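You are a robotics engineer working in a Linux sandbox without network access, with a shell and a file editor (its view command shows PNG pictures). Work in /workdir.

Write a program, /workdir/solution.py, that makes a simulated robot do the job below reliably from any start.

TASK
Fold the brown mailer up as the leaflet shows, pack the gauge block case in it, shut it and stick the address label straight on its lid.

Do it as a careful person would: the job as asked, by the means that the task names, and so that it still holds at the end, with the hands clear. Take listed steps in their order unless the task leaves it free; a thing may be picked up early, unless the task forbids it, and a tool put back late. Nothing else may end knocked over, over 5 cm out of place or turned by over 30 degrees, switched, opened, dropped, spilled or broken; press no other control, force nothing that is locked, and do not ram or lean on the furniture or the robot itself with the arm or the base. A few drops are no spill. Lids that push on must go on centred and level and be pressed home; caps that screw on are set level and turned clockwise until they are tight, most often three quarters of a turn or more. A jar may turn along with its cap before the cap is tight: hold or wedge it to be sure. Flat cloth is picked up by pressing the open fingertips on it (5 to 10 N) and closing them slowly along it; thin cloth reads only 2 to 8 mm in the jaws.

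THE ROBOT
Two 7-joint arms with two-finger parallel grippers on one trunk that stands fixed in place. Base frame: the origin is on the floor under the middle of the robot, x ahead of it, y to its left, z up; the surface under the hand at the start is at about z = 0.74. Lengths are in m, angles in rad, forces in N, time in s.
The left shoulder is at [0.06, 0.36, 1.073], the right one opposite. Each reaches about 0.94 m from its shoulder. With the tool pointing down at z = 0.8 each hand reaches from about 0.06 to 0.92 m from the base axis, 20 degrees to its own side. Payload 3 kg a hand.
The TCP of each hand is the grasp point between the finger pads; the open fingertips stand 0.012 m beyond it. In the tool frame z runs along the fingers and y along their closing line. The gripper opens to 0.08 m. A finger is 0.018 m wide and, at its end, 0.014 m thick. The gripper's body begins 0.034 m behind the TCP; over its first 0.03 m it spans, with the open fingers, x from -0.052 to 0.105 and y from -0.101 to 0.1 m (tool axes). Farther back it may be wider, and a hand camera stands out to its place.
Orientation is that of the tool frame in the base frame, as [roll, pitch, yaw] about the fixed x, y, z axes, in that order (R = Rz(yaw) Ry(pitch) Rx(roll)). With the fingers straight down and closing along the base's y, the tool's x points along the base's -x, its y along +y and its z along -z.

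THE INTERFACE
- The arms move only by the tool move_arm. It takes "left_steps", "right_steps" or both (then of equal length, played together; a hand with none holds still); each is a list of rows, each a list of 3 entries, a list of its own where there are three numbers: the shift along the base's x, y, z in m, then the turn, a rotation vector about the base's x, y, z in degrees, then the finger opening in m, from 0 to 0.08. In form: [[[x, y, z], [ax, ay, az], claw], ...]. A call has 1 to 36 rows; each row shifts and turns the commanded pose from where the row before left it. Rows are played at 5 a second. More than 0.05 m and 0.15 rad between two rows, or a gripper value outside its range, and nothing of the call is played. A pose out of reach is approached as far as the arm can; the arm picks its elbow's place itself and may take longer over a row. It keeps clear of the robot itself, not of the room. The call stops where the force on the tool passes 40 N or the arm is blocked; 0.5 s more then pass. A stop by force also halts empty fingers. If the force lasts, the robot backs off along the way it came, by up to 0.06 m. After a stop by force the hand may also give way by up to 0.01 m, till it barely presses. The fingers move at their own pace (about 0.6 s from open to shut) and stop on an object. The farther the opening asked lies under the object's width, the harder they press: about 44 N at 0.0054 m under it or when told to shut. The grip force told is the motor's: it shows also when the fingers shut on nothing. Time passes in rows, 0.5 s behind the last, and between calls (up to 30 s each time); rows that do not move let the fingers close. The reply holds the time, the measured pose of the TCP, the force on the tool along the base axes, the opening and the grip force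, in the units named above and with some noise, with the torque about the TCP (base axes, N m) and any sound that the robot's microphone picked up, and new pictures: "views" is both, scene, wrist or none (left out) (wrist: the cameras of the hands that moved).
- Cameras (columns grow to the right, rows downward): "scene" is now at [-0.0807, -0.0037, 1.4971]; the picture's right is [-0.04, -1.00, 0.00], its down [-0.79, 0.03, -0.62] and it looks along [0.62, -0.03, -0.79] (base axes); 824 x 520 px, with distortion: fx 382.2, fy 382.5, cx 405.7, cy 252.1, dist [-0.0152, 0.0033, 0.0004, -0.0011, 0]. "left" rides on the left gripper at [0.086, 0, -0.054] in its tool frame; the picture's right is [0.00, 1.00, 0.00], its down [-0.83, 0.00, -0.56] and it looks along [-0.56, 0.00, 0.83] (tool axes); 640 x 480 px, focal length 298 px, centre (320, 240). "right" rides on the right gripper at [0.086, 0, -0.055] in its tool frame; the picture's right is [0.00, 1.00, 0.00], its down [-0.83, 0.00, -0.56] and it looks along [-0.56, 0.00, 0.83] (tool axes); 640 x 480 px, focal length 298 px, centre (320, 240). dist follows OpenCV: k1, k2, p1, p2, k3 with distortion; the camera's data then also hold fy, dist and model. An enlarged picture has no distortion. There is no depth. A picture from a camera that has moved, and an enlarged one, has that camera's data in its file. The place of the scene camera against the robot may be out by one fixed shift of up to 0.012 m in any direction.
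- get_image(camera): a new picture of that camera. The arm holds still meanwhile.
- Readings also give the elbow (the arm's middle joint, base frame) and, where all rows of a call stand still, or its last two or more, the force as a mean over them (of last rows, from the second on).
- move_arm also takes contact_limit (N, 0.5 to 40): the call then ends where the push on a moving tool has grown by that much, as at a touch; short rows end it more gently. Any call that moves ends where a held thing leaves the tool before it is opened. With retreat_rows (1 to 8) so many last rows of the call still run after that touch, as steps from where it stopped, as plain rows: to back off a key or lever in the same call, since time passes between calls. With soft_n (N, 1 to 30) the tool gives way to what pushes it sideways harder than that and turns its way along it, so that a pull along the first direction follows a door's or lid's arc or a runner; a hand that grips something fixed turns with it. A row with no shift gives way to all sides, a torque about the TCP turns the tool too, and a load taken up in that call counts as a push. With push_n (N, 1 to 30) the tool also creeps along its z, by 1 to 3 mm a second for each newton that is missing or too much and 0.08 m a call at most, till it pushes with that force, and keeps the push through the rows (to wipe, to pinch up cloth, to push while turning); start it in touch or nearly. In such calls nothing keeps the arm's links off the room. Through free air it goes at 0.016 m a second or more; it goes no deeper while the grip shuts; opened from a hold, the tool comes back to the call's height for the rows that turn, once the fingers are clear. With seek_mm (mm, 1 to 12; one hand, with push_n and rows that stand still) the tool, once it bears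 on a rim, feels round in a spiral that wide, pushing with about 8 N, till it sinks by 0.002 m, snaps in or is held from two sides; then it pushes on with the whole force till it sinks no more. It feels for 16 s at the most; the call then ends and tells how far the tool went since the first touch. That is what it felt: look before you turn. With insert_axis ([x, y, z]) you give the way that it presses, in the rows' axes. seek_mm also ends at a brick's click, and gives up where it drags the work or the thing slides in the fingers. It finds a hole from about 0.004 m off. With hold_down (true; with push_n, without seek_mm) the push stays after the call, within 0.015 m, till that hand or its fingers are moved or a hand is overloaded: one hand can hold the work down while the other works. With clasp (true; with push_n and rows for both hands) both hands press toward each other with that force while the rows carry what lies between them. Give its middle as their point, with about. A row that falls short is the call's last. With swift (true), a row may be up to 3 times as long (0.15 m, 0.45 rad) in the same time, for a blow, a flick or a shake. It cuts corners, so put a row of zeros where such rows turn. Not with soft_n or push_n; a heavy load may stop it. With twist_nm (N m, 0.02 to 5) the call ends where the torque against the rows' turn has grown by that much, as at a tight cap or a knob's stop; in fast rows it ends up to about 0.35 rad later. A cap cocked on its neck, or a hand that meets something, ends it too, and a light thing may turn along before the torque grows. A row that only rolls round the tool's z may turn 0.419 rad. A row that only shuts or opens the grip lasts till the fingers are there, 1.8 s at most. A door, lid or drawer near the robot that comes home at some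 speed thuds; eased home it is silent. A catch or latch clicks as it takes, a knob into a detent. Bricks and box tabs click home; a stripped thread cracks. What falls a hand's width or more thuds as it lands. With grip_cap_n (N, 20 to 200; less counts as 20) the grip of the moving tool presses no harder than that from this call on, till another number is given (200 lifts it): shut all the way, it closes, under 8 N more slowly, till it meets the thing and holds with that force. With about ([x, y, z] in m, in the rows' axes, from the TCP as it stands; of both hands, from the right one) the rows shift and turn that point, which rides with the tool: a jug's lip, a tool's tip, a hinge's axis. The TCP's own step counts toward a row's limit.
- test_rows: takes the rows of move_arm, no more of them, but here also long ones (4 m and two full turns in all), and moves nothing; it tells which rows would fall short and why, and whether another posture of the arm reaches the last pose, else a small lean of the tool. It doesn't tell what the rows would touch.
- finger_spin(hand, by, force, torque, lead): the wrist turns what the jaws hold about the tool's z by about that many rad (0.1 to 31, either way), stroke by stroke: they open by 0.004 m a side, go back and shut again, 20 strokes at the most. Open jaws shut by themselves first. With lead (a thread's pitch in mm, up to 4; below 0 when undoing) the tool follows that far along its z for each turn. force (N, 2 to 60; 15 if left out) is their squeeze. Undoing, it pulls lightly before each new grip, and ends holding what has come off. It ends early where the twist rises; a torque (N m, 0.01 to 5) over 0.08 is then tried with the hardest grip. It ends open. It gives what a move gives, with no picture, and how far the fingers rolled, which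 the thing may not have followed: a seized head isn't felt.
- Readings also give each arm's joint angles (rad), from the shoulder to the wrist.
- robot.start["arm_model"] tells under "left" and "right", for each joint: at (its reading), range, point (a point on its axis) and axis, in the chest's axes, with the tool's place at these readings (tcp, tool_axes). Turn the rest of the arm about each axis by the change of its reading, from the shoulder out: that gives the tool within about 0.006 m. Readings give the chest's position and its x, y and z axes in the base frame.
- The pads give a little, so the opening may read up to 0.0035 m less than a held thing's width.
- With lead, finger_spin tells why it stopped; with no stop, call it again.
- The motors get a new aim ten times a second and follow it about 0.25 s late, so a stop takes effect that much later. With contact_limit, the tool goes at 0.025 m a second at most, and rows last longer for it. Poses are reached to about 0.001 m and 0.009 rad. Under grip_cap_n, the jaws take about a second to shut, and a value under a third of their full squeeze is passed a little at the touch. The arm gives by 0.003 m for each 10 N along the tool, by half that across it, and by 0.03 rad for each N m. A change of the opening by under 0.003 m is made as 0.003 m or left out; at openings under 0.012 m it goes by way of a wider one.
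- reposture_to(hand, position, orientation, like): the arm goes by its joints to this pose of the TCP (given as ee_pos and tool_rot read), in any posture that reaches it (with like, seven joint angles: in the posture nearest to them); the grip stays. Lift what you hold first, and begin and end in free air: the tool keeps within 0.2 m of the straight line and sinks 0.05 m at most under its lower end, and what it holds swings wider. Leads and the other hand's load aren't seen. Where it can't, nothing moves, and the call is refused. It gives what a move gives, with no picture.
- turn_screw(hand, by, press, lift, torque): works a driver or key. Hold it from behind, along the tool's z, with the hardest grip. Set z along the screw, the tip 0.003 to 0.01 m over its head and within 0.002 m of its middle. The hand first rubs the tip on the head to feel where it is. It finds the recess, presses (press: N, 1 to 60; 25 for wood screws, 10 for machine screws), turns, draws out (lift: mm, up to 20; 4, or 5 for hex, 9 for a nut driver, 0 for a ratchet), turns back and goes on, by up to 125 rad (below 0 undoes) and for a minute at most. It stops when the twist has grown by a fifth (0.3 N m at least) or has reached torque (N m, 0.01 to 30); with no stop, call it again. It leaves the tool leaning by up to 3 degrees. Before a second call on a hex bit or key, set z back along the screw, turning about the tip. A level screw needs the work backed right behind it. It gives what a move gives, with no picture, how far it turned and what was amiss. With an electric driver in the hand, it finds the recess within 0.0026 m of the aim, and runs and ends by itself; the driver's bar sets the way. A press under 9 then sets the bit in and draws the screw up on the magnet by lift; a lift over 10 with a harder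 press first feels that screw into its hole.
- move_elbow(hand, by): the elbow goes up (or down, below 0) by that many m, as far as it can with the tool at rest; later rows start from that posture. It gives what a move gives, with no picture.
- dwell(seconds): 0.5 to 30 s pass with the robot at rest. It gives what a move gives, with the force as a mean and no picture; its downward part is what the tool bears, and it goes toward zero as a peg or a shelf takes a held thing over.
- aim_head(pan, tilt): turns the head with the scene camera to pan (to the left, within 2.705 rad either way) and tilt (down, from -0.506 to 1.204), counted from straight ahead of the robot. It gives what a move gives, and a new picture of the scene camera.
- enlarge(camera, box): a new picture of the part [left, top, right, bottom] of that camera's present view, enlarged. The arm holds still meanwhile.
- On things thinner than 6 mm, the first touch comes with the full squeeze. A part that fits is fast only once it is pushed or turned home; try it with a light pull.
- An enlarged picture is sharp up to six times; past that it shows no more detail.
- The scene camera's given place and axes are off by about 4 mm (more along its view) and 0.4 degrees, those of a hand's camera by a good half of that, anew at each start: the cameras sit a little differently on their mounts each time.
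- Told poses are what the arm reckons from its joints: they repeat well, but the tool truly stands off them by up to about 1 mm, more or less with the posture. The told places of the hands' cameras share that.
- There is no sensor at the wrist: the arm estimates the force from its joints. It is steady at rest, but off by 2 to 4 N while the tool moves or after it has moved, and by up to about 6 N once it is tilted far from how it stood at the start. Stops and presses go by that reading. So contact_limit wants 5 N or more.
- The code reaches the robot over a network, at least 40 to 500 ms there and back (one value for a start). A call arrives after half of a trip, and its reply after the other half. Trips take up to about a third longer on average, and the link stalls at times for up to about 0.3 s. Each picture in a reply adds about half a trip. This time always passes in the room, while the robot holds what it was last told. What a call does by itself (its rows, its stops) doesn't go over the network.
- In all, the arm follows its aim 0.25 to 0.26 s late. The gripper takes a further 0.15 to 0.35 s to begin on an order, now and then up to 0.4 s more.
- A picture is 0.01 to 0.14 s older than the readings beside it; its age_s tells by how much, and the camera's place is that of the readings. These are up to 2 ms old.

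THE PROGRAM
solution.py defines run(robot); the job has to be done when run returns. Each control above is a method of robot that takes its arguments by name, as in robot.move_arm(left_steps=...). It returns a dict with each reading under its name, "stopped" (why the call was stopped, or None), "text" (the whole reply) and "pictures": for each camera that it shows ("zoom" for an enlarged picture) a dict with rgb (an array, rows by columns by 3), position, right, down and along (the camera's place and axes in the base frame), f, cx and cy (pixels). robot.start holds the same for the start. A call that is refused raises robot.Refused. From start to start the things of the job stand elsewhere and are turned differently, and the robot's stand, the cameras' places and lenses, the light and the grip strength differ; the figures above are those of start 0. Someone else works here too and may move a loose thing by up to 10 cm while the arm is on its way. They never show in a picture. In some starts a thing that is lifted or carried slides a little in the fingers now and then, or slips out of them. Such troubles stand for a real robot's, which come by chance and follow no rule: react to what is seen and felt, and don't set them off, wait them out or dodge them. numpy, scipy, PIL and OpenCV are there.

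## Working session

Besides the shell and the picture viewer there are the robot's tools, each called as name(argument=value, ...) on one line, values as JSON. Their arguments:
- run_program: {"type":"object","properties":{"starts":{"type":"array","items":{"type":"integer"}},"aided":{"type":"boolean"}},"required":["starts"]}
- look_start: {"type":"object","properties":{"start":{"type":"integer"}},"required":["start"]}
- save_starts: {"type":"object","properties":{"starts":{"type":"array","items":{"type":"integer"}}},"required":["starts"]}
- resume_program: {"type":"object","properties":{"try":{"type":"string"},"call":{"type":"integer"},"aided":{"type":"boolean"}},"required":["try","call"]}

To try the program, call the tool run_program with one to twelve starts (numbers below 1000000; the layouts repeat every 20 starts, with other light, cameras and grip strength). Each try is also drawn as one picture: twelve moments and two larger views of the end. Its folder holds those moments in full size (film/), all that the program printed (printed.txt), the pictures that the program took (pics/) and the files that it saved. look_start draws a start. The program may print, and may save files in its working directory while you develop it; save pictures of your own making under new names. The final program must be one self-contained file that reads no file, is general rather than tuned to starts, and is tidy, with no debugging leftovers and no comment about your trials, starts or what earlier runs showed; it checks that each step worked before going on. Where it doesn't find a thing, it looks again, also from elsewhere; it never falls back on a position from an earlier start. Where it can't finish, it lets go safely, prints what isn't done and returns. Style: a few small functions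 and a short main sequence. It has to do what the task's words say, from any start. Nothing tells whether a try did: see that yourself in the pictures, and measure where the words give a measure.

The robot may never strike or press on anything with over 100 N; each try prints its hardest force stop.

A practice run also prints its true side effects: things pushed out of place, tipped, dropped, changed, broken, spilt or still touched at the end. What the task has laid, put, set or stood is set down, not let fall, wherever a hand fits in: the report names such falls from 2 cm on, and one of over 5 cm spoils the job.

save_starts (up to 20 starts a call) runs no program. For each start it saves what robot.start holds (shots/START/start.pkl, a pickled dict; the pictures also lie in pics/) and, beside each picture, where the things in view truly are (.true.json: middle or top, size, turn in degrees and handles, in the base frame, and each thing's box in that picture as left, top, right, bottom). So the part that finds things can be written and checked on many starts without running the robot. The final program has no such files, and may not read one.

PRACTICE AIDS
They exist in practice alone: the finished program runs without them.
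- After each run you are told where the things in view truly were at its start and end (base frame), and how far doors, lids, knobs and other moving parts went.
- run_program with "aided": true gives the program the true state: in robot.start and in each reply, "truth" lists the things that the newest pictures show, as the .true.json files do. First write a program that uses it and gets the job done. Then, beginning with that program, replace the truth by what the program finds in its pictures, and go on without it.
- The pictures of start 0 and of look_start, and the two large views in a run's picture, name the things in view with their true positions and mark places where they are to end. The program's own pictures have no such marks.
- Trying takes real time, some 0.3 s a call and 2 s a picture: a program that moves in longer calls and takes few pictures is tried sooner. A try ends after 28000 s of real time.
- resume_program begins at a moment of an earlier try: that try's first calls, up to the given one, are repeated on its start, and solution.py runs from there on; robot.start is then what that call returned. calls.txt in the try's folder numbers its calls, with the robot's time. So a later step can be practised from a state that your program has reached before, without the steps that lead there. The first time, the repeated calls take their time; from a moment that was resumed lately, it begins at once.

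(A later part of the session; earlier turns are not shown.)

```bash
cd /workdir; cat src/20_arms.py src/30_eyes.py
```

```text
# ---------------------------------------------------------------- moving

class Link:
    """The robot, its latest readings and its two hands."""

    def __init__(self, robot):
        self.robot, self.state, self.clicks = robot, robot.start, 0
        self.mover = None
        self.hands = {side: Hand(self, side) for side in HANDS}

    def call(self, control, **arguments):
        try:
            self.state = {**self.state, **getattr(self.robot, control)(**arguments)}
        except self.robot.Refused as refusal:
            raise OutOfReach(f"{control} was refused: {refusal}") from None
        self.clicks += sum(line.count("click") for line in self.state["text"].splitlines() if "heard" in line)
        return self.state

    def wait(self, seconds):
        self.call("dwell", seconds=seconds)

    def play(self, paths, step=40, yielding=False, **options):
        """Moves the hands together through their poses, by at most step mm a row.

        With yielding, card that gives way between the fingers does not end the move.
        """
        plans = {hand: hand.plan(poses, step) for hand, poses in paths.items()}
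        done, length, self.mover = 0, max(map(len, plans.values())), next(iter(plans))
        while done < length:
            rows = {f"{hand.name}_steps": [hand.row(plan[min(k, len(plan) - 1)]) for k in range(done, length)[:36]]
                    for hand, plan in plans.items()}
            try:
                reply = self.call("move_arm", **rows, **options)
                for line in reply["text"].splitlines():
                    if "out of reach" in line:
                        raise OutOfReach(line)
                if reply["stopped"]:
                    raise Trouble(reply["stopped"])
                done += 36
            except Trouble as trouble:
                plans = {hand: plans.get(hand, [hand.aim]) for hand in self.hands.values()}
                self.wait(0.5)
                for hand in plans:
                    hand.aim = hand.measured().opened(hand.aim.opening)
                if not (yielding and "left the tool" in str(trouble)):
                    raise
                done += max(int(re.search(r"row (\d+)", str(trouble))[1]) - 1, 1)


class Hand:
    """One arm. Its poses are given in the frame that it was last prepared for."""

    def __init__(self, link, side):
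        self.link, self.side, self.name = link, side, HANDS[side]
        self.model = link.robot.start["arm_model"][self.name]
        self.frame, self.aim, self.laden = Frame(), self.measured(), False

    def reading(self, name):
        return np.array(self.link.state[f"{self.name}_{name}"])

    def measured(self):
        return Pose(to_mm(self.reading("ee_pos")), Rotation.from_euler("xyz", self.reading("tool_rot")),
                    1000 * float(self.reading("gripper_width")))

    def force(self):
        return self.frame.R.inv().apply(self.reading("contact_force"))

    @property
    def here(self):
        return Pose(self.frame.local(self.aim.p), self.frame.R.inv() * self.aim.R)

    def plan(self, poses, step):
        """The way through these poses in the base frame, one pose a row."""
        plan = [self.aim]
        for pose in poses:
            opening = min(plan[-1].opening if pose.opening is None else pose.opening, 80)
            plan += between(plan[-1], self.frame.pose(pose.opened(opening)), step, 0.12)
        return plan[1:]

    def row(self, pose):
        last, self.aim = self.aim, pose
        return [((pose.p - last.p) / 1000).tolist(), (pose.R * last.R.inv()).as_rotvec(degrees=True).tolist(),
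                float(pose.opening) / 1000]

    def go(self, *poses, step=40, **options):
        self.link.play({self: poses}, step, **options)

    def jaws(self, opening, rows=2, **options):
        self.go(*[self.here.opened(opening)] * rows, **options)

    def chain(self, angles):
        """For each set of joint angles: TCP and elbow (m, base frame), tool axes and Jacobian."""
        matrix, shift = np.tile(np.eye(3), (len(angles), 1, 1)), np.tile(self.link.state["chest position"], (len(angles), 1))
        joints, axes = [], []
        for angle, point, axis in zip((angles - self.model["at"]).T, self.model["point"], self.model["axis"]):
            joints.append(matrix @ point + shift)
            axes.append(matrix @ axis)
            cross, angle = np.cross(np.eye(3), axis), angle[:, None, None]
            matrix = matrix @ (np.eye(3) + np.sin(angle) * cross + (1 - np.cos(angle)) * (cross @ cross))
            shift = joints[-1] - matrix @ point
        tcp, joints, axes = matrix @ self.model["tcp"] + shift, np.stack(joints, 1), np.stack(axes, 1)
        jacobian = np.concatenate([np.cross(axes, tcp[:, None] - joints), axes], 2).transpose(0, 2, 1)
        return tcp, joints[:, 3], matrix @ np.transpose(self.model["tool_axes"]), jacobian

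    def steer(self, angles, turns, origins, pose, damping=1e-5):
        """One step toward the pose in each frame, as the arm would take it, and how easy it is there (1 is ample)."""
        tcp, elbow, axes, jacobian = self.chain(angles)
        shift, wanted = (turns @ pose.p + origins) / 1000 + TABLE_TOP - tcp, turns @ pose.R.as_matrix()
        miss = np.c_[shift, np.cross(axes, wanted, axis=1).sum(2) / 2]
        inverse = np.linalg.inv(jacobian @ jacobian.transpose(0, 2, 1) + damping * np.eye(6))
        change = (jacobian.transpose(0, 2, 1) @ (inverse @ miss[..., None]))[..., 0]
        low, high = np.transpose(self.model["range"])
        ease = np.min([np.minimum(angles - low, high - angles).min(1) / 0.3, np.trace(inverse, axis1=1, axis2=2) ** -0.5 / 0.06,
                       (-self.side * elbow[:, 1] - 0.2) / 0.15, (elbow[:, 2] - 1.0) / 0.1, (2.95 - angles[:, 3]) / 0.3,
                       2 - np.linalg.norm(shift, axis=1) / 0.01 - np.linalg.norm(wanted - axes, axis=(1, 2)) / 0.08], axis=0)
        return angles + change / np.maximum(1, np.abs(change).max(1, keepdims=True) / 0.3), ease

    def postures(self, places, path, fineness=2):
        """For the path at each place: the joint angles from which it is followed most easily, and that ease."""
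        seeds = np.array([[-0.2 - 1.2 * out, 0.3 + 1.2 * out, 0.4 + 1.2 * out, 2.4, wrist, 1, spin]
                          for out in sweep(0, 1, 0.125) for spin in (-2.8, -1.5, 0, 1.4)
                          for wrist in (-1.5 * out, -2.6, 2.5)[:3 if len(places) == 1 else 1]])
        spots, angles = np.repeat(places, len(seeds), 0), np.tile(seeds, (len(places), 1))
        frames = Rotation.from_rotvec(np.outer(np.radians(spots[:, 2]), UP)).as_matrix(), spots * [1, 1, 0]
        for damping in [1e-3] * 15 + [1e-5] * 5:
            angles, ease = self.steer(angles, *frames, path[0], damping)
        first = angles
        for start, end in zip(path, path[1:]):
            for pose in between(start, end, 50 / fineness, 0.2 / fineness):
                angles, now = self.steer(self.steer(angles, *frames, pose)[0], *frames, pose)
                ease = np.minimum(ease, now)
        merit = np.minimum(ease, 1.2) - 0.01 * np.abs(first - self.reading("joint angles")).sum(1)
        best = merit.reshape(len(places), -1).argmax(1) + len(seeds) * np.arange(len(places))
        return first[best], ease[best]

    def prepare(self, frame, path, out=0):
        """Brings the hand high over the path's start (and out to its side), ready to follow the path."""
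        self.rise()
        self.frame = frame
        hover = path[0].raised(HOVER).moved(x=self.side * out)
        angles, _ = self.postures([frame.place], [hover, path[0].raised(HOVER), *path])
        self.jaws(path[0].opening, 1)
        goal = frame.pose(hover)
        self.link.call("reposture_to", hand=self.name, position=(goal.p / 1000 + TABLE_TOP).tolist(),
                       orientation=goal.R.as_euler("xyz").tolist(), like=angles[0].tolist())
        self.aim = self.measured().opened(path[0].opening)

    def park(self, x=400, y=None):
        """Goes up and out to the hand's own side, the camera looking back inward."""
        outward, spot = -90 * self.side, np.array([x, -480 * self.side if y is None else y, 300])
        self.prepare(Frame(), [Pose(spot, tool(outward, outward, 20), 0 if self.laden else 80)])

    def rise(self):
        """Goes straight up; at the limits of its reach the hand gives way toward an easier place."""
        easy = self.frame.local([480, -300 * self.side, HOVER])
        for share in (0, 0.15, 0.4):
            if self.aim.p[2] < HOVER - 5:
                with suppress(OutOfReach):
                    top = self.here.raised(HOVER)
                    self.go(top.moved(*share * (easy - top.p)), step=30)

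    def descend(self, pose):
        self.go(pose.raised(self.here.p[2]), pose)

    def reach(self, pose):
        """Comes down and then in along the fingers."""
        self.descend(pose.backed(60))
        self.go(pose, step=15)

    def press(self, pose, force, drag=(0, 0)):
        """Holds down what the fingertips just touch in this pose, pulling it sideways with drag (N)."""
        self.descend(pose.moved(z=4))
        self.go(pose.moved(z=2), step=1)
        free = self.force()
        self.go(pose.moved(z=-3), step=1)
        for _ in range(4):
            excess = self.force() - free - [-drag[0], -drag[1], force]
            if abs(excess[2]) < 2:
                return
            self.go(self.here.moved(*np.clip(0.28 * excess, -4, 4)), step=1)
        if excess[2] < -force / 2:
            raise Trouble("there is nothing under the fingers")

    def feel_table(self, pose):
        """By how much the table lies above the fingertips in this pose; -2 beyond its edge."""
        self.descend(pose.moved(z=5))
        self.go(pose.moved(z=3), step=1)
        free = self.force()
        self.go(pose.moved(z=-3), step=0.7)
        return self.measured().p[2] - pose.p[2] if (self.force() - free)[2] > 3 else -2

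    def pinch(self, pose, sink):
        """Takes an upright piece of card and leans on it a little."""
        self.reach(pose)
        self.jaws(0)
        if not 0.5 < self.measured().opening < 8:
            raise Trouble("the card is not between the fingers")
        self.go(self.here.moved(z=-sink), step=1)

    def let_go(self, sink):
        self.go(self.here.moved(z=sink))
        self.jaws(30)
        self.go(self.here.backed(60), step=15)


# ---------------------------------------------------------------- seeing

def sample(image, pixels, outside=0.0):
    """The image's values at these places, interpolated."""
    flat = (pixels.reshape(-1, 2) - 0.5).astype(np.float32)
    rows = np.resize(flat, (len(flat) // 1000 + 1, 1000, 2))
    values = cv2.remap(image, rows, None, cv2.INTER_LINEAR, borderValue=outside)
    return values.reshape(-1)[:len(flat)].reshape(pixels.shape[:-1])


def ramp(value, low, high):
    return np.clip((value - low) / (high - low), 0, 1)


class View:
    """A picture, the camera that took it and what its colours look like."""

    def __init__(self, camera, picture, errors):
        self.camera, self.picture, self.errors = camera, picture, errors
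        self.eye = to_mm(picture["position"])
        self.axes = np.array([picture["right"], picture["down"], picture["along"]])
        colour = np.log(cv2.GaussianBlur(picture["rgb"].astype(np.float32), (0, 0), 0.8) + 8)
        grey = (np.ptp(colour, axis=2) < 0.25) & (colour[..., 1] > np.percentile(colour[..., 1], 30))
        red, green, blue = np.moveaxis(colour - np.median(colour[grey], axis=0), 2, 0)
        self.light, self.warm = green, red - blue
        self.card = ramp(self.warm, 0.2, 0.35) * ramp(red - green, 0.5, 0.4)
        self.maroon = ramp(red - green, 0.22, 0.32) * ramp(green - blue, -0.05, 0.05)
        self.yellow = ramp(green - blue, 0.1, 0.2) * ramp(green, -0.3, -0.1)
        self.dark, self.white = ramp(green, -0.5, -0.8), ramp(green, -0.4, -0.1) * ramp(self.warm, 0.25, 0.15)
        self.pale = blue - 0.5 * red
        slope = np.hypot(*np.gradient(green))
        self.edges = cv2.GaussianBlur(ramp(slope, 0.02, 0.08), (0, 0), 1.2)
        self.hidden = np.zeros(green.shape, np.float32)

    def project(self, points, error=None):
        """Pixels of these points; error is the camera's shift and turn on its mount."""
        error = self.errors[self.camera] if error is None else error
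        axes = Rotation.from_rotvec(np.radians(error[3:])).as_matrix() @ self.axes
        rays = (points - self.eye) @ axes.T - error[:3]
        flat = rays[..., :2] / np.maximum(rays[..., 2:], 5)
        k1, k2 = self.picture.get("dist", (0, 0))[:2]
        radius = np.minimum((flat ** 2).sum(-1, keepdims=True), 4)
        return flat * (1 + k1 * radius + k2 * radius ** 2) * self.picture["f"] + [self.picture["cx"], self.picture["cy"]]

    def cover(self, outlines):
        """Mask of the convex hulls of these sets of pixels."""
        mask = np.zeros(self.hidden.shape, np.float32)
        for pixels in outlines:
            corners = np.round((np.clip(pixels.reshape(-1, 2), -1e5, 1e5) - 0.5) * 8).astype(np.int32)
            cv2.fillConvexPoly(mask, cv2.convexHull(corners), 1.0, shift=3)
        return mask

    def contour(self, slabs):
        """Places on the silhouette of projected slabs: corner, next corner, face, pixel, outward normal."""
        corners = np.concatenate(slabs)
        starts = np.cumsum([0] + [len(s) for s in slabs])
        follower = np.concatenate([np.roll(np.arange(a, b), -1) for a, b in zip(starts, starts[1:])])
        edges = np.stack([corners[follower] - corners] * 2, 2)
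        counts = np.minimum(np.linalg.norm(edges[:, 0, 0], axis=1) / 5, 40).astype(int)
        index = np.repeat(np.arange(len(corners)), counts)
        share = np.concatenate([(np.arange(n) + 1) / (n + 1) for n in counts])
        pixels = corners[index][:, :, None] + share[:, None, None, None] * edges[index]
        normals = edges[index][..., ::-1] * [[1, -1], [-1, 1]]
        normals /= np.linalg.norm(normals, axis=-1, keepdims=True) + 1e-9
        outermost = ((pixels - pixels[:, ::-1]) * normals).sum(-1) >= 0
        bare = sample(self.cover(slabs), pixels + 2.5 * normals, 1.0) < 0.2
        at, face, side = np.nonzero(outermost & bare & (sample(self.hidden, pixels, 1.0) == 0))
        return index[at], follower[index[at]], face, pixels[at, face, side], normals[at, face, side]

    def edge_offsets(self, pixels, normals, reach, contrast):
        """How far out along each normal the contrast rises most; nan where there is no edge."""
        steps = np.arange(-reach - 1, reach + 1.1, 0.5)
        profile = sample(contrast, pixels[:, None] + steps[:, None] * normals[:, None], np.nan)
        rise = np.nan_to_num(profile[:, 4:] - profile[:, :-4])
        steps = steps[2:-2]
        best = np.argmax((rise * np.exp(-0.7 * (steps / reach) ** 2))[:, 1:-1], axis=1) + 1
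        before, peak, after = (rise[np.arange(len(best)), best + k] for k in (-1, 0, 1))
        between = np.clip(0.25 * (after - before) / np.maximum(2 * peak - before - after, 1e-6), -0.5, 0.5)
        return np.where(peak > 0.06, steps[best] + between, np.nan)


def match(views, predict, guess, spread, reaches=(8, 4, 2.5), contrast=lambda view: view.pale):
    """Adjusts guess until the silhouettes predict(guess), one per view, lie on the edges seen.

    Returns the result and the share of the silhouette that then lies on an edge.
    """
    values = guess = np.array(guess, float)
    for reach in reaches:
        seen = []
        for view, slabs in zip(views, predict(values)):
            first, second, face, pixels, normals = view.contour(slabs)
            offsets = view.edge_offsets(pixels, normals, reach, contrast(view))
            seen.append((first, second, face, pixels + offsets[:, None] * normals))

        def distances(values):
            parts = []
            for slabs, (first, second, face, pixels) in zip(predict(values), seen):
                corners = np.concatenate(slabs)
                edge, away = corners[second, face] - corners[first, face], pixels - corners[first, face]
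                parts.append((edge[:, 0] * away[:, 1] - edge[:, 1] * away[:, 0]) / np.linalg.norm(edge, axis=1))
            return np.concatenate(parts)

        def misfit(step):
            off = np.nan_to_num(distances(guess + step * spread)) / (reach / 4)
            return np.r_[0.5 * np.sign(off) * np.sqrt(np.log1p(off ** 2)), step]

        values = guess + least_squares(misfit, (values - guess) / spread, method="lm", diff_step=1e-4,
                                       xtol=1e-4, ftol=1e-4).x * spread
    close = np.abs(distances(values)) < 1.5
    return values, close.sum() / (len(close) + 10)


def search(views, marks, places, yaws):
    """The place and yaw at which the marks, (colour, points of the thing), best meet their colours."""
    best = (-1, None)
    for yaw in yaws:
        score = 0
        for colour, points in marks:
            spots = turn("z", yaw).apply(points) + np.c_[places, np.zeros(len(places))][:, None]
            for view in views:
                score += sample(getattr(view, colour), view.project(spots)).mean(1) / len(marks) / len(views)
        if score.max() > best[0]:
            best = score.max(), np.r_[places[score.argmax()], yaw]
    return best[1], best[0]
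```

```bash
cd /workdir; cat src/32_fit.py src/35_room.py src/40_fold.py
```

```text
ROLLED = {"front ear": 89, "back ear": 89, "rim": 85, "liner": 95}


def placed(views, slabs, place):
    slabs = list(map(Frame(*place).point, slabs))
    return [np.split(view.project(np.concatenate(slabs)), np.cumsum([len(s) for s in slabs])[:-1]) for view in views]


def agreement(views, place, folds):
    """How well a mailer at this place, with these folds, accounts for the card and the cut edges seen (mm)."""
    frame = Frame(*place)
    matrices, shifts = map(np.array, zip(*panel_poses(folds).values()))
    matrices, shifts = frame.R.as_matrix() @ matrices, frame.point(shifts)
    spots = (matrices[EDGE_PANELS] @ EDGE_SPOTS[..., None])[..., 0] + shifts[EDGE_PANELS]
    total = 0
    for view, outlines in zip(views, placed(views, mailer_shape(folds).values(), place)):
        eyes, flat = (view.eye - shifts)[:, None] @ matrices, (spots - shifts[:, None]) @ matrices
        share = (flat[..., 2] - CARD / 2) / (flat[..., 2] - eyes[..., 2])
        cells = np.int32((flat + share[..., None] * (eyes - flat))[..., :2].clip(-255, 255) + 256.5)
        screened = (BLANK_MAP[cells[..., 0], cells[..., 1]] == np.arange(len(PANELS))[:, None] + 1) & (share > 0.008)
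        pixels = view.project(spots[~screened.any(0)])
        edges = ((sample(view.edges, pixels) - 0.3) * (1 - sample(view.hidden, pixels, 1.0))).sum()
        area = np.vdot(view.cover(outlines), (2 * view.card - 1) * (1 - view.hidden))
        total += 5 * edges + area * (np.linalg.norm(view.eye - frame.origin) / view.picture["f"]) ** 2 / 8
    return total


def climb(score, values, steps, rounds=4):
    """Pattern search for the best score, with steps that halve from round to round."""
    values, steps = np.array(values, float), np.diag(np.array(steps, float))
    best = score(values)
    for _ in range(rounds):
        for step in [*steps] * 2:
            for way in (step, -step):
                while (better := score(values + way)) > best:
                    values, best = values + way, better
        steps /= 2
    return values, best


def card_marks(folds):
    spots = [(0.6 * s[:, 1] + 0.4 * s[:, 1].mean(0))[::max(1, len(s) // 4)] for s in mailer_shape(folds).values()]
    return [("card", np.concatenate(spots))]


def fit_place(views, place, folds):
    """The mailer's place, sought round this one."""
    found, _ = search(views, card_marks(folds), place[:2] + grid(*[sweep(-130, 130, 10)] * 2), place[2] + sweep(-42, 42, 6))
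    return max((climb(lambda p: agreement(views, p, folds), start, [8, 8, 4], 3) for start in (place, found)), key=lambda fit: fit[1])


def outline_match(view, slabs):
    """By how much there is more card just inside the outline of these slabs than just outside (1 at best)."""
    cover = view.cover(map(view.project, slabs))
    inner, outer = (cv2.morphologyEx(cover, how, np.ones((41, 41))) for how in (cv2.MORPH_ERODE, cv2.MORPH_DILATE))
    return np.subtract(*[np.average(view.card, weights=band * (1 - view.hidden) + 1e-9) for band in (cover - inner, outer - cover)])


def fit_mailer(views, place, folds, expected):
    """The mailer's place and folds after a step that should have brought about the expected folds.

    Also gives the share of its silhouette that lies on edges seen.
    """
    fits = []
    for share in (1, 0.6, 0) if expected else (1,):
        trial = {**folds, **{name: folds[name] + share * (angle - folds[name]) for name, angle in expected.items()}}
        spot, score = fit_place(views, place, trial)
        for name in expected:
            angles = sweep(-30 if "ear" in name else 0, {"floor": 24, "lid": 90}.get(name, 120), 6)
            score, trial[name] = max((agreement(views, spot, {**trial, name: a}) - abs(a - trial[name]) / 2, a) for a in angles)
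        fits.append((score, spot, trial))
    _, place, folds = max(fits, key=lambda fit: fit[0])
    locked = {f"{side} {part}": angle for side in HANDS.values() if folds[f"{side} wall"] > 75 for part, angle in ROLLED.items()}
    folds = {**folds, **locked}
    names = [name for name in folds if name not in locked and (name in (*expected, "front", "back") or folds[name] > 15)]
    if 5 < folds["back"] < 40 and "floor" not in names:
        names.append("floor")
    guess = np.r_[place, [folds[name] for name in names]]

    def unpack(values):
        return values[:3], {**folds, **dict(zip(names, values[3:]))}

    def predict(values):
        place, folds = unpack(values)
        return placed(views, mailer_shape(folds).values(), place)

    values, _ = climb(lambda v: agreement(views, *unpack(v)) - 2 * np.abs(v - guess)[3:].sum(), guess, [2, 2, 1] + [4] * len(names), 3)
    values, share = match(views, predict, values, [3, 3, 1.5] + [1] * len(names), (5, 3))
    return *unpack(values), share


class Room:
    """The table's front edge, how far it is sure to reach to the left, and how high things stand on it."""

    CELL, CORNER, SIZE = 5, np.array([0, -750]), (200, 280)

    def __init__(self, scene, known):
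        """The heights leave out the known slabs."""
        self.left = max(points[..., 1].max() for points in known)
        self.edge, self.slant = self.front_edge(scene)
        things = (scene.light < -0.85) | (scene.card + scene.maroon > 0.6)
        things &= cv2.dilate(scene.cover(map(scene.project, known)), np.ones((9, 9))) == 0
        things = cv2.morphologyEx(np.float32(things), cv2.MORPH_OPEN, np.ones((2, 2)))
        things = cv2.morphologyEx(things, cv2.MORPH_CLOSE, np.ones((int(scene.picture["f"] / 9),) * 2))
        cells = grid(*map(np.arange, self.SIZE)) * self.CELL + self.CORNER
        standing, heights = self.behind_edge(cells) > 25, np.zeros(len(cells))
        for z in range(0, 260, 10):
            standing &= sample(things, scene.project(np.c_[cells, np.full(len(cells), z)])) > 0.5
            heights += 10 * standing
        heights = heights.reshape(self.SIZE)
        leaflet = cv2.morphologyEx(heights * (heights > 170), cv2.MORPH_OPEN, np.ones((1, 15)))
        with_white_margins = cv2.dilate(leaflet, np.ones((7, 19)))
        self.heights = np.maximum(heights, with_white_margins)

    @staticmethod
    def front_edge(scene):
        """The farthest straight line at which the light steps up: its x at y = 0, and its change with y."""
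        xs, ys, slants = np.arange(150.0, 520, 2), sweep(-500, 200, 8), sweep(-0.15, 0.15, 0.01)
        spots = grid(xs, slants, ys)
        light = sample(scene.light, scene.project(np.c_[spots[:, 0] + spots[:, 1] * spots[:, 2], spots[:, 2], 0 * spots[:, 0]]))
        light = light.reshape(len(xs), len(slants), len(ys))
        rise = np.percentile(light[4:] - light[:-4], 40, axis=2)
        lines = np.flatnonzero(rise.max(1) > 0.06)
        if not len(lines):
            raise Trouble("the table's edge is not to be seen")
        rise[:max(lines[-1] - 5, 0)] = 0
        row, column = np.unravel_index(rise.argmax(), rise.shape)
        return xs[row + 2], slants[column]

    def behind_edge(self, points):
        return points[..., 0] - self.edge - self.slant * points[..., 1]

    def footing(self, points):
        """How far in from the table's edges these points lie."""
        return np.minimum(self.behind_edge(points), self.left - points[..., 1])

    def clearance(self, slabs):
        """A function telling how far points, placed by rows of (x, y, yaw), stay from the things and these slabs."""
        heights = np.float32(self.heights)
        for points in slabs:
            points = points.reshape(-1, 3)
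            corners = np.int32(np.round((points[:, 1::-1] - self.CORNER[::-1]) / self.CELL))
            heights = np.maximum(heights, cv2.fillConvexPoly(0 * heights, cv2.convexHull(corners), points[:, 2].max()))
        levels = np.array([cv2.distanceTransform(np.uint8(heights <= z), cv2.DIST_L2, 3).clip(0, 20) -
                           cv2.distanceTransform(np.uint8(heights > z), cv2.DIST_L2, 3) for z in range(0, 280, 10)])

        def measure(points, places):
            places = np.array(places, float)
            if len(places) > 100:
                return np.concatenate([measure(points, part) for part in np.array_split(places, len(places) // 50)])
            spots = (points[:, 0] + 1j * points[:, 1]) * np.exp(1j * np.radians(places[..., 2:]))
            row, column = (np.int32((part + (places[..., k, None] - self.CORNER[k])) / self.CELL + 0.5).clip(0, self.SIZE[k] - 1)
                           for k, part in enumerate((spots.real, spots.imag)))
            return self.CELL * levels[np.int32((points[:, 2] - 5) // 10).clip(0, len(levels) - 1), row, column].min(-1)

        return measure


def underside(parts):
    """A thinned-out cloud of the lowest points of these convex parts."""
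    parts = [part.reshape(-1, 3) for part in parts]
    points = np.concatenate([(share * part[:, None] + (1 - share) * part).reshape(-1, 3)
                             for part in parts for share in (0, 0.17, 0.33, 0.5)])
    points = points[np.argsort(points[:, 2])]
    return points[np.unique(np.round(points[:, :2] / 9), axis=0, return_index=True)[1]]


def hand_parts(poses):
    return [pose.R.apply(hull) + pose.p for pose in poses for hull in hand_hulls(pose.opening or 0)]


# ---------------------------------------------------------------- hand poses on the mailer

def holding(x, y, R, opening, z=CARD):
    """The lowest edge of the fingertips on this spot."""
    return tip_at((x, y, z), R, opening, (-FINGER_WIDTH / 2 * np.sign(np.round(R.as_matrix()[2, 0], 2)), 0))


def on_flap(side, x=160):
    return holding(side * x, 0, tool(mirror(side, 0), mirror(side, 0), 27), 60)


def arc(hinge, radius, angle):
    """Distance from the mailer's middle and height of a spot on a panel hinged to the floor."""
    return hinge + radius * np.cos(np.radians(angle)), CARD / 2 + radius * np.sin(np.radians(angle))


def at_front(distance, z, x):
    """The shut fingers' face toward the front wall."""
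    return tip_at((x, -distance, z), tool(180), 0, (0, FINGER_THICKNESS))


def at_side(side, distance, z):
    """The inner of the open fingers with its face toward a side wall."""
    return tip_at((side * distance, -24, z), tool(270), 48, (0, side * (FINGER_THICKNESS + 24)))


def on_front(side, angle):
    """The open fingers astride the front wall, the hand leaning out to its side."""
    stand = turn("x", 90 - angle)
    return Pose(stand.apply([side * 52, 0, 36]) + [0, -52.5, CARD / 2], stand * tool(mirror(side, 0), mirror(side, 0), 28), 30)


def rocked(pose, angle):
    """A pose on the mailer when that is rocked back by this angle."""
    hinge = np.array([0, 52.5, CARD / 2])
    return Pose(hinge + turn("x", -angle).apply(pose.p - hinge), turn("x", -angle) * pose.R, pose.opening)


def under_lid(angle):
    """The fingers' sides under the far edge of the lid, which rises with the back wall."""
    y, z = arc(52.5, 194.5, angle)
    pose = tip_at((10, y + 1, z), tool(90, 90, np.interp(angle, [30, 90], [0, 35])), 60, (-9.5, 0))
    return pose.backed(-np.interp(angle, [12, 20, 60, 98], [30, 30, 22, 18]))


def behind_back(angle, radius):
    y, z = arc(52.5, radius, angle)
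    normal = turn("x", angle).apply(-UP)
    spot = np.array([np.interp(radius, [40, 170], [-15, 10]), y, z]) + CARD / 2 * normal
    return against(spot, normal, tool(90, 90, 35), 60).moved(z=-np.interp(angle, [110, 130, 156], [0, 1, 5]))


def outside_flap(side, hinge, end, angle, radius, z):
    """A spot on the outer face of an ear or wing that swings in from the front (end -1) or back, and its normal."""
    cos, sin = heading(angle)[:2]
    normal = np.array([side * sin, end * cos, 0])
    return np.array([side * (hinge[0] + radius * cos), end * (hinge[1] - radius * sin), z]) + CARD / 2 * normal, normal


def at_ear(side, end, angle):
    """A finger on the outer face of an ear of the front (end -1) or back wall."""
    if end < 0:
        R = tool(mirror(side, 280), mirror(side, np.interp(angle, [-45, 30], [290, 340])), 20)
        return against(*outside_flap(side, (85, 52.5), end, angle, 37, 14), R)
    camera = mirror(side, np.interp(angle, [-30, 0, 45, 90, 130], [355, 330, 300, 285, 270]))
    return against(*outside_flap(side, (85, 52.5), end, angle, 34, 26), tool(camera, camera, 28), 80, side, 10)


def over_liner(side, angle):
    """The inner finger on the liner of an upright side wall, which has rolled in by this angle."""
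    cos, sin = heading(angle)[:2]
    normal, rim = np.array([side * cos, 0, sin]), heading(min(angle, 90))
    radius = np.interp(angle, [15, 30, 60, 90, 115], [35, 34, 31, 35, 36])
    spot = np.array([side * (88 - 6.7 * rim[1] - radius * sin), -24, 50.7 + 6.7 * rim[0] + radius * cos])
    return against(spot + CARD / 2 * normal, normal, tool(270), 48, side)


def behind_side(side, angle, opening=80, lean=28):
    """The tip of the outer finger on the outer face of a side wall."""
    x, z = arc(88, 42, angle)
    return tip_at((side * (x + CARD / 2), -24, z), tool(270, mirror(side, 0), lean), opening, (0, -side * opening / 2))


def astride_side(side, z, opening, twist=0):
    return Pose(np.array([side * 85.3, -24, z]), tool(270 - side * twist), opening)


def at_wing(side, angle):
    camera = mirror(side, np.interp(angle, [30, 150], [360, 335]))
    return against(*outside_flap(side, (77, 53.5), 1, angle, 33, 116), tool(camera, camera, 35), 0, 0, 12)


def on_tuck(side, y):
    return Pose(np.array([side * 10, y, 174.0]), tool(mirror(side, 0), mirror(side, 0), 28), 35)


def outside_lid(lid, radius, tuck=None):
    """A spot on the outer face of the lid, or of its tuck flap, and its normal."""
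    spot, swing = np.array([0, 52.5, 50.2]), turn("x", lid)
    if tuck is not None:
        spot, swing = spot + swing.apply([0, 0, 101.7]), turn("x", lid + tuck)
    return spot + swing.apply([0, CARD / 2, radius]), swing.apply([0, 1, 0])


def over_tuck(angle):
    """The fingertips pressing on the tuck flap's edge, so that it keels over."""
    spot, normal = outside_lid(4 * min(angle / 20, 1), 43.5, angle)
    pose = tip_at(spot - CARD / 2 * normal + [10, 0, 0], tool(270, 270, np.interp(angle, [50, 128], [0, 42])))
    return pose.backed(np.interp(angle, [0, 70], [0.5, 1.4]) - np.interp(angle, [0, 15, 50, 90], [4, 6, 4, 1.5]))


def behind_lid(angle, gap=0, opening=80):
    """One finger behind the back wall, so that the mailer cannot slide away, and the other one on the lid."""
    R = level = tool(90, 90, np.interp(angle, [0, 45], [38, 16]))
    touches = (np.array([0, 52.5 + CARD / 2, 43]), np.array([0, 1, 0])), outside_lid(angle, np.interp(angle, [0, 45], [34, 36]))
    for _ in range(3):
        low, high = (spot + (gap + standoff(normal, R)) * normal for spot, normal in touches)
        across = (high - low) / (opening + FINGER_THICKNESS)
        across[0] = np.sqrt(1 - across @ across)
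        R = Rotation.align_vectors([across], [[1, 0, 0]])[0] * level
    return tip_at((5, *(low + high)[1:] / 2), R, opening)


def before_tuck(lid, angle, gap=0):
    spot, normal = outside_lid(lid, 34, angle)
    return tip_at(spot + gap * normal, tool(270, 270, 28), 40, (np.interp(lid + angle, [108, 128], [9, -9]), 0))
```

```bash
cd /workdir; cat src/45_job.py src/50_steps.py
```

```text
# ---------------------------------------------------------------- keeping track of things

ANYWHERE = grid(sweep(220, 900, 12), sweep(-500, 450, 12))
Thing = namedtuple("Thing", "name slabs marks contrast")
GAUGE_CASE = Thing("gauge block case", [CASE], [
    ("maroon", grid([-58, -46, 46, 58], [-17, 0, 17], [24])),
    ("yellow", grid([-26, -13, 0, 13, 26], [-9, 9], [24]))], lambda view: view.light)
WAITING_LABEL = Thing("address label", [LABEL], [
    ("white", grid([-25, 25], [-33, -16, 0, 16, 33], [FEEDER_TOP])),
    ("dark", np.r_[grid([-48, -38, 38, 48], [0, 20, 40], [FEEDER_TOP]), grid([-40, 0, 40], [48, 68, 88], [FEEDER_TOP])])],
    lambda view: -view.light)
STUCK_LABEL = Thing("address label", [LABEL + [0, 0, LID_TOP - FEEDER_TOP]], [
    ("white", grid([-25, 25], [-33, -16, 0, 16, 33], [LID_TOP])),
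    ("card", grid([-38, 38], [-30, 0, 30], [LID_TOP]))], lambda view: view.warm)


def find(thing, views, places=ANYWHERE, yaws=np.arange(-180, 180, 7.5), slack=1):
    """Where the thing stands; its colours are sought in the first view, its edges in all."""
    place, _ = search(views[:1], thing.marks, places, yaws)
    place, score = search(views[:1], thing.marks, place[:2] + grid(*[sweep(-15, 15, 3)] * 2), place[2] + sweep(-8, 8, 2))
    place, share = match(views, partial(placed, views, thing.slabs), place, [10, 10, 8], (8 * slack, 6, 3), thing.contrast)
    if score < 0.7 or share < 0.3 / slack:
        raise Trouble(f"the {thing.name} is not to be seen")
    return Frame(*place)


def find_near(thing, views, place, reach=24):
    return find(thing, views, place[:2] + grid(*[sweep(-reach, reach, 6)] * 2), place[2] + sweep(-20, 20, 5))


class Job:
    """What is known of the table, the mailer, the case and the label."""

    def __init__(self, robot):
        self.link = Link(robot)
        self.hands = self.link.hands
        self.errors = {camera: np.zeros(6) for camera in ("scene", *HANDS.values())}
        self.folds = dict.fromkeys(PANELS, 0.0)
        self.box = self.case = self.label = self.room = self.scene = self.lay_label = None
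        self.shunned, self.doubted, self.clicked = [], {}, dict.fromkeys(HANDS, 0)

    def shape(self):
        return mailer_shape(self.folds)

    def mailer(self):
        return Thing("mailer", list(self.shape().values()), card_marks(self.folds), lambda view: view.pale)

    def prepare(self, paths, out=0):
        make_room(self, list(paths.items()))
        self.take_up(paths, out)

    def take_up(self, paths, out=0):
        """Brings these hands over the starts of their paths, and any other hand out of the way."""
        for hand in set(self.hands.values()) - set(paths):
            hand.park()
        for hand, path in paths.items():
            hand.prepare(self.box, path, out)
        hand, path = next(iter(paths.items()))
        self.approach(hand, path[0])

    def approach(self, hand, pose):
        """Brings the hand near this pose and makes sure that the mailer still stands where it stood."""
        hand.descend(pose.raised(min(pose.p[2] + 40, HOVER)))
        self.confirm(self.view(hand.name))

    def confirm(self, view):
        if outline_match(view, map(self.box.point, self.shape().values())) < 0.6:
            self.doubt("mailer", self.box)

    def recognise(self, thing, frame, hand):
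        """Makes sure with this hand's camera that a small thing still stands where it was found."""
        views = [self.view(hand.name)]
        place, share = match(views, partial(placed, views, thing.slabs), frame.place, [3, 3, 2], (10, 6, 3), thing.contrast)
        if share < 0.3 or np.abs((place - frame.place) / [7, 7, 4]).max() > 1:
            self.doubt(thing.name, frame)

    def doubt(self, name, frame):
        """Takes a thing for moved, unless it was doubted at this very place before and found there again."""
        if np.abs(frame.origin - self.doubted.get(name, np.inf)).max() > 3:
            self.doubted[name] = frame.origin
            raise Trouble(f"the {name} seems to have been moved")

    def view(self, camera):
        view = View(camera, self.link.call("get_image", camera=camera)["pictures"][camera], self.errors)
        parts = [part for hand in self.hands.values() for part in hand_parts([hand.measured()])[:2 if hand.name == camera else 6]]
        if camera != "scene":
            ahead = [part for part in parts if ((part - view.eye) @ view.axes[2]).min() > 20]
            view.hidden = cv2.dilate(view.cover(map(view.project, ahead)), np.ones((15, 15)))
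        return view

    def zoom(self, centre, radius):
        """The scene camera's enlarged picture of a ball round this centre."""
        size = np.array(self.scene.light.shape[::-1])
        half = size / size[1] * min(self.scene.picture["f"] * radius / np.linalg.norm(centre - self.scene.eye), size[1] / 2)
        middle = np.clip(self.scene.project(centre), half, size - half)
        reply = self.link.call("enlarge", camera="scene", box=np.r_[middle - half, middle + half].astype(int).tolist())
        return View("scene", reply["pictures"]["zoom"], self.errors)

    def stand_back(self):
        for hand in self.hands.values():
            hand.rise()
        for hand in self.hands.values():
            hand.park()

    def watch(self, hand):
        x, y, _ = self.box.point([0, 30, 0])
        hand.park(np.clip(x, 400, 700), -hand.side * np.clip(200 - hand.side * y, -60, 520))

    def views(self):
        for hand in self.hands.values():
            hand.rise()
        for hand in self.hands.values():
            self.watch(hand)
        return [self.zoom(self.box.point([0, 40, 50]), 220), *map(self.view, HANDS.values())]

    def survey(self, pan, tilt):
        """Finds everything, and measures on the flat blank how the cameras truly sit."""
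        self.stand_back()
        self.link.call("aim_head", pan=pan, tilt=tilt)
        self.scene = self.view("scene")
        self.box = find(self.mailer(), [self.scene])
        middle = self.box.point([0, 50, 0])
        views = [self.zoom(middle, 220)]
        for side, hand in self.hands.items():
            for camera in (180, -90 * side, -10 * side):
                x, y, _ = middle + 90 * heading(camera)
                with suppress(OutOfReach):
                    hand.prepare(Frame(), [Pose(np.array([np.clip(x, 340, 660), side * min(side * y, 120), 320]), tool(camera), 80)])
                    views.append(self.view(hand.name))
            hand.park()
        self.calibrate(views)
        self.case, self.label = self.locate(GAUGE_CASE), self.locate(WAITING_LABEL)
        self.room = Room(self.scene, [*map(self.box.point, self.mailer().slabs), *self.loose()])

    def calibrate(self, views):
        slabs, cameras = self.mailer().slabs, list(self.errors)

        def predict(values):
            errors = dict(zip(cameras, values[3:].reshape(-1, 6)))
            return [[view.project(Frame(*values[:3]).point(s), errors[view.camera]) for s in slabs] for view in views]

        guess = np.r_[self.box.place, np.zeros(18)]
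        spread = np.r_[20, 20, 5, np.repeat([8, 0.4, 2, 0.25, 2, 0.25], 3)]
        values, share = match(views, predict, guess, spread, (24, 12, 6, 3))
        if share < 0.7:
            raise Trouble("the pictures of the blank do not agree")
        self.box = Frame(*values[:3])
        self.errors.update(zip(cameras, values[3:].reshape(-1, 6)))

    def locate(self, thing, places=ANYWHERE):
        """Finds a small thing in an enlarged view of the scene camera, or else with the hands' cameras."""
        self.stand_back()
        self.scene = self.view("scene")
        rough, _ = search([self.scene], thing.marks, places, np.arange(-180, 180, 10))
        with suppress(Trouble):
            return find_near(thing, [self.zoom(np.r_[rough[:2], thing.slabs[0][0, 1, 2]], 170)], rough)
        for x, hand in product((450, 620), self.hands.values()):
            with suppress(Trouble):
                self.stand_back()
                hand.park(x, -330 * hand.side)
                return find(thing, [self.view(hand.name)], places)
        raise Trouble(f"the {thing.name} is not to be seen")

    def loose(self):
        return [self.case.point(CASE), self.label.point(FEEDER), self.label.point(LABEL * [1.4, 1.3, 1])]

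    def look(self, expected={}):
        """Measures the mailer's place and folds; seeks it all over the table if it is not where it was."""
        for _ in range(4):
            place, folds, share = fit_mailer(self.views(), self.box.place, self.folds, expected)
            if share > 0.55 and np.linalg.norm(place - self.box.place) < 50:
                self.box, self.folds = Frame(*place), folds
                return
            if share < 0.55:
                self.stand_back()
                swing = 180 if self.folds["front"] < 15 else 60
                place, _ = search([self.view("scene")], card_marks(self.folds), ANYWHERE, self.box.yaw + sweep(-swing, swing, 7.5))
            self.box = Frame(*place)
        raise Trouble("the mailer is not to be seen in the shape it should have")


# ---------------------------------------------------------------- folding

SETTING_TIME = 6


def raise_front(job):
    """The left hand lifts the front wall by friction on its edge while the right one holds the blank."""
    holder, hand = job.hands[RIGHT], job.hands[LEFT]
    hold, start = holding(45, 56, tool(0, 0, 27), 80), at_front(106, 0, -24)
    lift = [at_front(*np.add(arc(52.5, np.interp(a, [25, 45, 90], [44, 45, 46]), a), (0, 0.45)), -24) for a in sweep(4, 92, 4)]
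    job.prepare({holder: [hold], hand: [start, *lift]}, out=40)
    holder.press(hold, 25, (0, -8))
    table = hand.feel_table(start)
    hand.go(at_front(106, table + 1.3, -24), at_front(101, table + 1.3, -24), at_front(96.5, table + 2, -24), step=1)
    hand.go(*lift)
    hand.go(*lift[-3:-10:-2], at_front(95, 36, -24), at_front(100, 60, -24), step=8)


def crease_front(job, top=156):
    holder, hand = job.hands[RIGHT], job.hands[LEFT]
    hold = holding(55, 88, tool(0, 0, 27), 80)
    push = [at_front(*arc(52.5, 38, a), -30) for a in sweep(job.folds["front"], top, 4)]
    start = push[0].moved(y=-16)
    job.prepare({holder: [hold], hand: [start, *push]}, out=40)
    holder.press(hold, 20, (0, -3))
    hand.descend(start)
    hand.go(*push, step=10)
    job.link.wait(SETTING_TIME)
    hand.go(*[at_front(*arc(52.5, 38, a), -30) for a in sweep(top - 4, 72, 8)], at_front(70, 80, -30), step=10)


def crack_back(job):
    """Tips the floor up against the held back wall, so that wall and lid stay off the table."""
    holder, hand = job.hands[RIGHT], job.hands[LEFT]
    hold, grip = holding(62, 74, tool(90, 60, 14), 0), on_front(LEFT, job.folds["front"])
    first, tipped = rocked(grip, job.folds["floor"]), partial(rocked, grip.moved(z=-1).opened(0))
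    job.prepare({hand: [first.backed(60), first, tipped(0), tipped(42)], holder: [hold]}, out=40)
    hand.pinch(first, 1)
    hand.go(tipped(0), step=4)
    holder.press(hold, 22)
    hand.go(*map(tipped, sweep(2, 42, 2)))
    job.link.wait(4)
    hand.go(*map(tipped, sweep(39, 24, 3)))
    holder.go(hold.moved(18, 26, 45), hold.moved(48, 96, 125), step=20)
    hand.go(*map(tipped, sweep(21, 0, 3)))
    hand.let_go(1.5)


def crease_back(job, top=154):
    holder, hand = job.hands[LEFT], job.hands[RIGHT]
    lift = [under_lid(a) for a in sweep(job.folds["back"] - 6, 98, 3)]
    slide = [behind_back(100, r) for r in sweep(172, 38, 8)]
    push = [behind_back(a, 38) for a in sweep(103, top, 3)]
    job.prepare({holder: [on_flap(LEFT)], hand: [lift[0].moved(y=4), *lift, *slide, *push]})
    holder.press(on_flap(LEFT), 20)
    hand.descend(lift[0].moved(y=4))
    hand.go(*lift, *slide, *push)
    job.link.wait(SETTING_TIME)
    hand.go(*[behind_back(a, 38) for a in sweep(top - 4, 75, 5)])
    hand.go(hand.here._replace(p=np.array([-15, 120, 55])), hand.here._replace(p=np.array([0, 150, 230])), step=15)


def overbend(hand, pose_at, start, top, rest):
    """Folds a flap well past square, lets the crease set and eases off."""
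    hand.reach(pose_at(start))
    hand.go(*map(pose_at, sweep(start, top, 6)[1:]))
    hand.link.wait(SETTING_TIME)
    hand.go(*map(pose_at, sweep(top - 8, rest, 8)))


def fold_ear(job, side, end):
    holder, hand, pose_at = job.hands[-side], job.hands[side], partial(at_ear, side, end)
    start, top = -32 if end > 0 else -48, 154
    hold = on_flap(-side, 120 if job.folds[f"{holder.name} front ear"] > 60 else 160)
    job.prepare({holder: [hold], hand: [pose_at(start).backed(60), *map(pose_at, sweep(start, top, 6))]})
    holder.press(hold, 20)
    overbend(hand, pose_at, start, top, 80)
    hand.go(hand.here.moved(z=70), step=20)


def roll_side(job, side):
    """Curls the liner, raises the side wall round the ears, rolls the liner over them and seats its tabs."""
    holder, hand, at = job.hands[-side], job.hands[side], partial(at_side, side)
    wall, rim, liner = (job.folds[f"{hand.name} {part}"] for part in ("wall", "rim", "liner"))
    grip, curled = on_front(-side, job.folds["front"]), rim + liner > 70
    if curled:
        roll = [behind_side(side, a) for a in sweep(max(wall - 22, 15), 91, 4)]
        roll += [behind_side(side, 91, w) for w in sweep(80, 48, 8)] + [behind_side(side, 91, 48, a) for a in sweep(28, 0, 2)]
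        first = roll[0].backed(60)
    else:
        roll = [at(*arc(88, np.interp(a, [54, 110], [83, 76]), a)) for a in sweep(58, 110, 4)]
        roll += [over_liner(side, a) for a in sweep(60, 115, 5)]
        first = at(200, 0)
    close = [astride_side(side, np.interp(w, [24, 48], [36, roll[-1].p[2]]), w).moved(x=side * (4.7 - w / 2))
             for w in sweep(44, 24, 4) for _ in range(3)]
    job.prepare({holder: [grip.backed(60), grip], hand: [first, *roll, *close]}, out=40)
    holder.pinch(grip, 2)
    if curled:
        hand.reach(roll[0])
    else:
        lift_side(hand)
    job.link.clicks = 0
    hand.go(*roll)
    hand.go(*close, yielding=True)
    seat_tabs(hand)
    job.clicked[side] += job.link.clicks
    holder.let_go(1.5)


def lift_side(hand):
    """Curls the liner up by friction on its edge, gets a finger under it and lifts the whole flap."""
    at = partial(at_side, hand.side)
    curl = [at(*np.add(arc(141, 49, a), (0, 0.45))) for a in sweep(4, 72, 4)]
    uncurl = [at(*arc(141, np.interp(a, [24, 68], [60, 50]), a)) for a in sweep(64, 24, 8)]
    lift = [at(*np.add(arc(88, np.interp(a, [18, 40], [101, 97]), a), (1, -17))) for a in (*sweep(20, 40, 2), *sweep(44, 60, 4))]
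    table = hand.feel_table(at(200, 0))
    hand.go(at(200, table + 1.3), at(195, table + 1.3), at(190.5, table + 1.9), step=1)
    hand.go(*curl, *uncurl, at(198, 14))
    hand.go(at(188, 14), *lift[:11], step=4)
    hand.go(*lift[11:])


def seat_tabs(hand):
    """Squeezes the rolled wall until its liner stands upright, and presses its rim with the palm until both tabs click home."""
    at, go, link = partial(astride_side, hand.side), partial(hand.go, yielding=True), hand.link
    for _ in range(6):
        go(*[at(35, 10)] * 4)
        squeezed = hand.measured().opening
        go(*[at(35, squeezed + 4)] * 3)
        if squeezed < 12:
            break
    go(at(24, squeezed + 4), *[at(24, 10)] * 3, step=3)
    free = np.clip(hand.force()[2], -3, 3)
    for push in (24, 26, 28, 30, 30, 30):
        with suppress(Trouble):
            z = 17
            for _ in range(4):
                go(at(z, 10), step=1)
                missing = push - (hand.force()[2] - free)
                if missing < 2 or link.clicks >= 2:
                    break
                z -= min(0.25 * missing, 4)
            if link.clicks >= 2:
                break
            go(*[at(z, 0)] * 5, grip_cap_n=20)
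            go(*[at(z, 0, twist) for twist in (2, 4, 2, 0, -2, -4, -2, 0)])
            go(at(z - 0.4, 0, 1), at(z - 0.6, 13, 1), at(z - 0.8, 13, 0.5), at(z - 1, 13), at(z - 0.5, 13), at(z, 13))
    go(at(24, 13), step=3, grip_cap_n=200)
    go(*[at(24, 20 if link.clicks >= 2 else 60)] * 3)
    go(hand.here.raised(90), step=15)


def fold_wing(job, side, top=157):
    holder, hand = job.hands[-side], job.hands[side]
    grip = on_tuck(-side, job.shape()["tuck"][..., 1].mean())
    path = [at_wing(side, a) for a in sweep(-24, top, 12)]
    job.prepare({holder: [grip.backed(60), grip], hand: [path[0].backed(60), *path]}, out=70)
    holder.pinch(grip, 2.5)
    overbend(hand, partial(at_wing, side), -24, top, 78)
    hand.go(hand.here.backed(60), hand.here.backed(60).moved(side * 100, 0, 100), step=20)
    holder.let_go(1.5)
    holder.go(holder.here.moved(-side * 100, 0, 30))


def closing_paths(job):
    """Roughly where the hands go to fold the tuck flap and shut the lid."""
    left, right = job.hands.values()
    return [(right, [over_tuck(0).backed(60), *map(over_tuck, sweep(0, 108, 18))]),
            (left, [behind_lid(0, 5).backed(60), *map(behind_lid, sweep(0, 97, 20))]),
            (right, [before_tuck(2, 66, 5).backed(60), before_tuck(2, 110), before_tuck(63, 112)])]


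def fold_tuck(job, top=108):
    """Once this flap is folded the mailer cannot be carried, so it is first put where it can also be shut."""
    hand = job.hands[RIGHT]
    path = [over_tuck(a) for a in (*sweep(0, 39, 3), *sweep(43, top, 4))]
    make_room(job, closing_paths(job), round_feeder(job))
    job.take_up({hand: [path[0].backed(60), *path]})
    hand.reach(path[0].backed(8))
    hand.go(path[0], step=2)
    hand.go(*path)
    job.link.wait(SETTING_TIME)
    hand.go(*map(over_tuck, sweep(top - 8, 64, 8)))


def shut_lid(job, bend=112):
    """The left hand swings the lid down while the right one keeps the tuck flap behind the front wall."""
    (hand, guide), lid, tuck = job.hands.values(), max(job.folds["lid"], 0), job.folds["tuck"]
    home = [behind_lid(a) for a in sweep(75, 102, 1)]
    if job.room.footing(job.box.origin) < 35:
        raise Trouble("the mailer stands too near the table's edge")
    if lid > 66 and tuck > 72:
        job.prepare({hand: [behind_lid(lid, 8).backed(60), *home]})
        hand.reach(behind_lid(lid, 8))
    else:
        lid = min(lid, 53)
        angles = sweep(lid + 3, 74, 1.5)
        swing, first = [behind_lid(a) for a in angles], before_tuck(lid + 2, tuck + 3, 5)
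        tucking = [before_tuck(min(a - 2, 63), np.interp(a, [68, 74], [bend, 103])) for a in angles]
        job.prepare({hand: [behind_lid(lid, 5).backed(60), *swing, *home], guide: [first.backed(60), *tucking]})
        hand.reach(behind_lid(lid, 5))
        guide.reach(first)
        job.link.play({hand: swing[:1], guide: [before_tuck(lid + 2, a) for a in sweep(tuck + 3, bend, 4)]})
        job.link.play({hand: swing, guide: tucking})
        guide.go(guide.here.moved(0, -30, 20), step=10)
    hand.go(*home)
    job.link.wait(SETTING_TIME)
    hand.go(*map(behind_lid, sweep(99, 70, 3)), behind_lid(70, 10))
```

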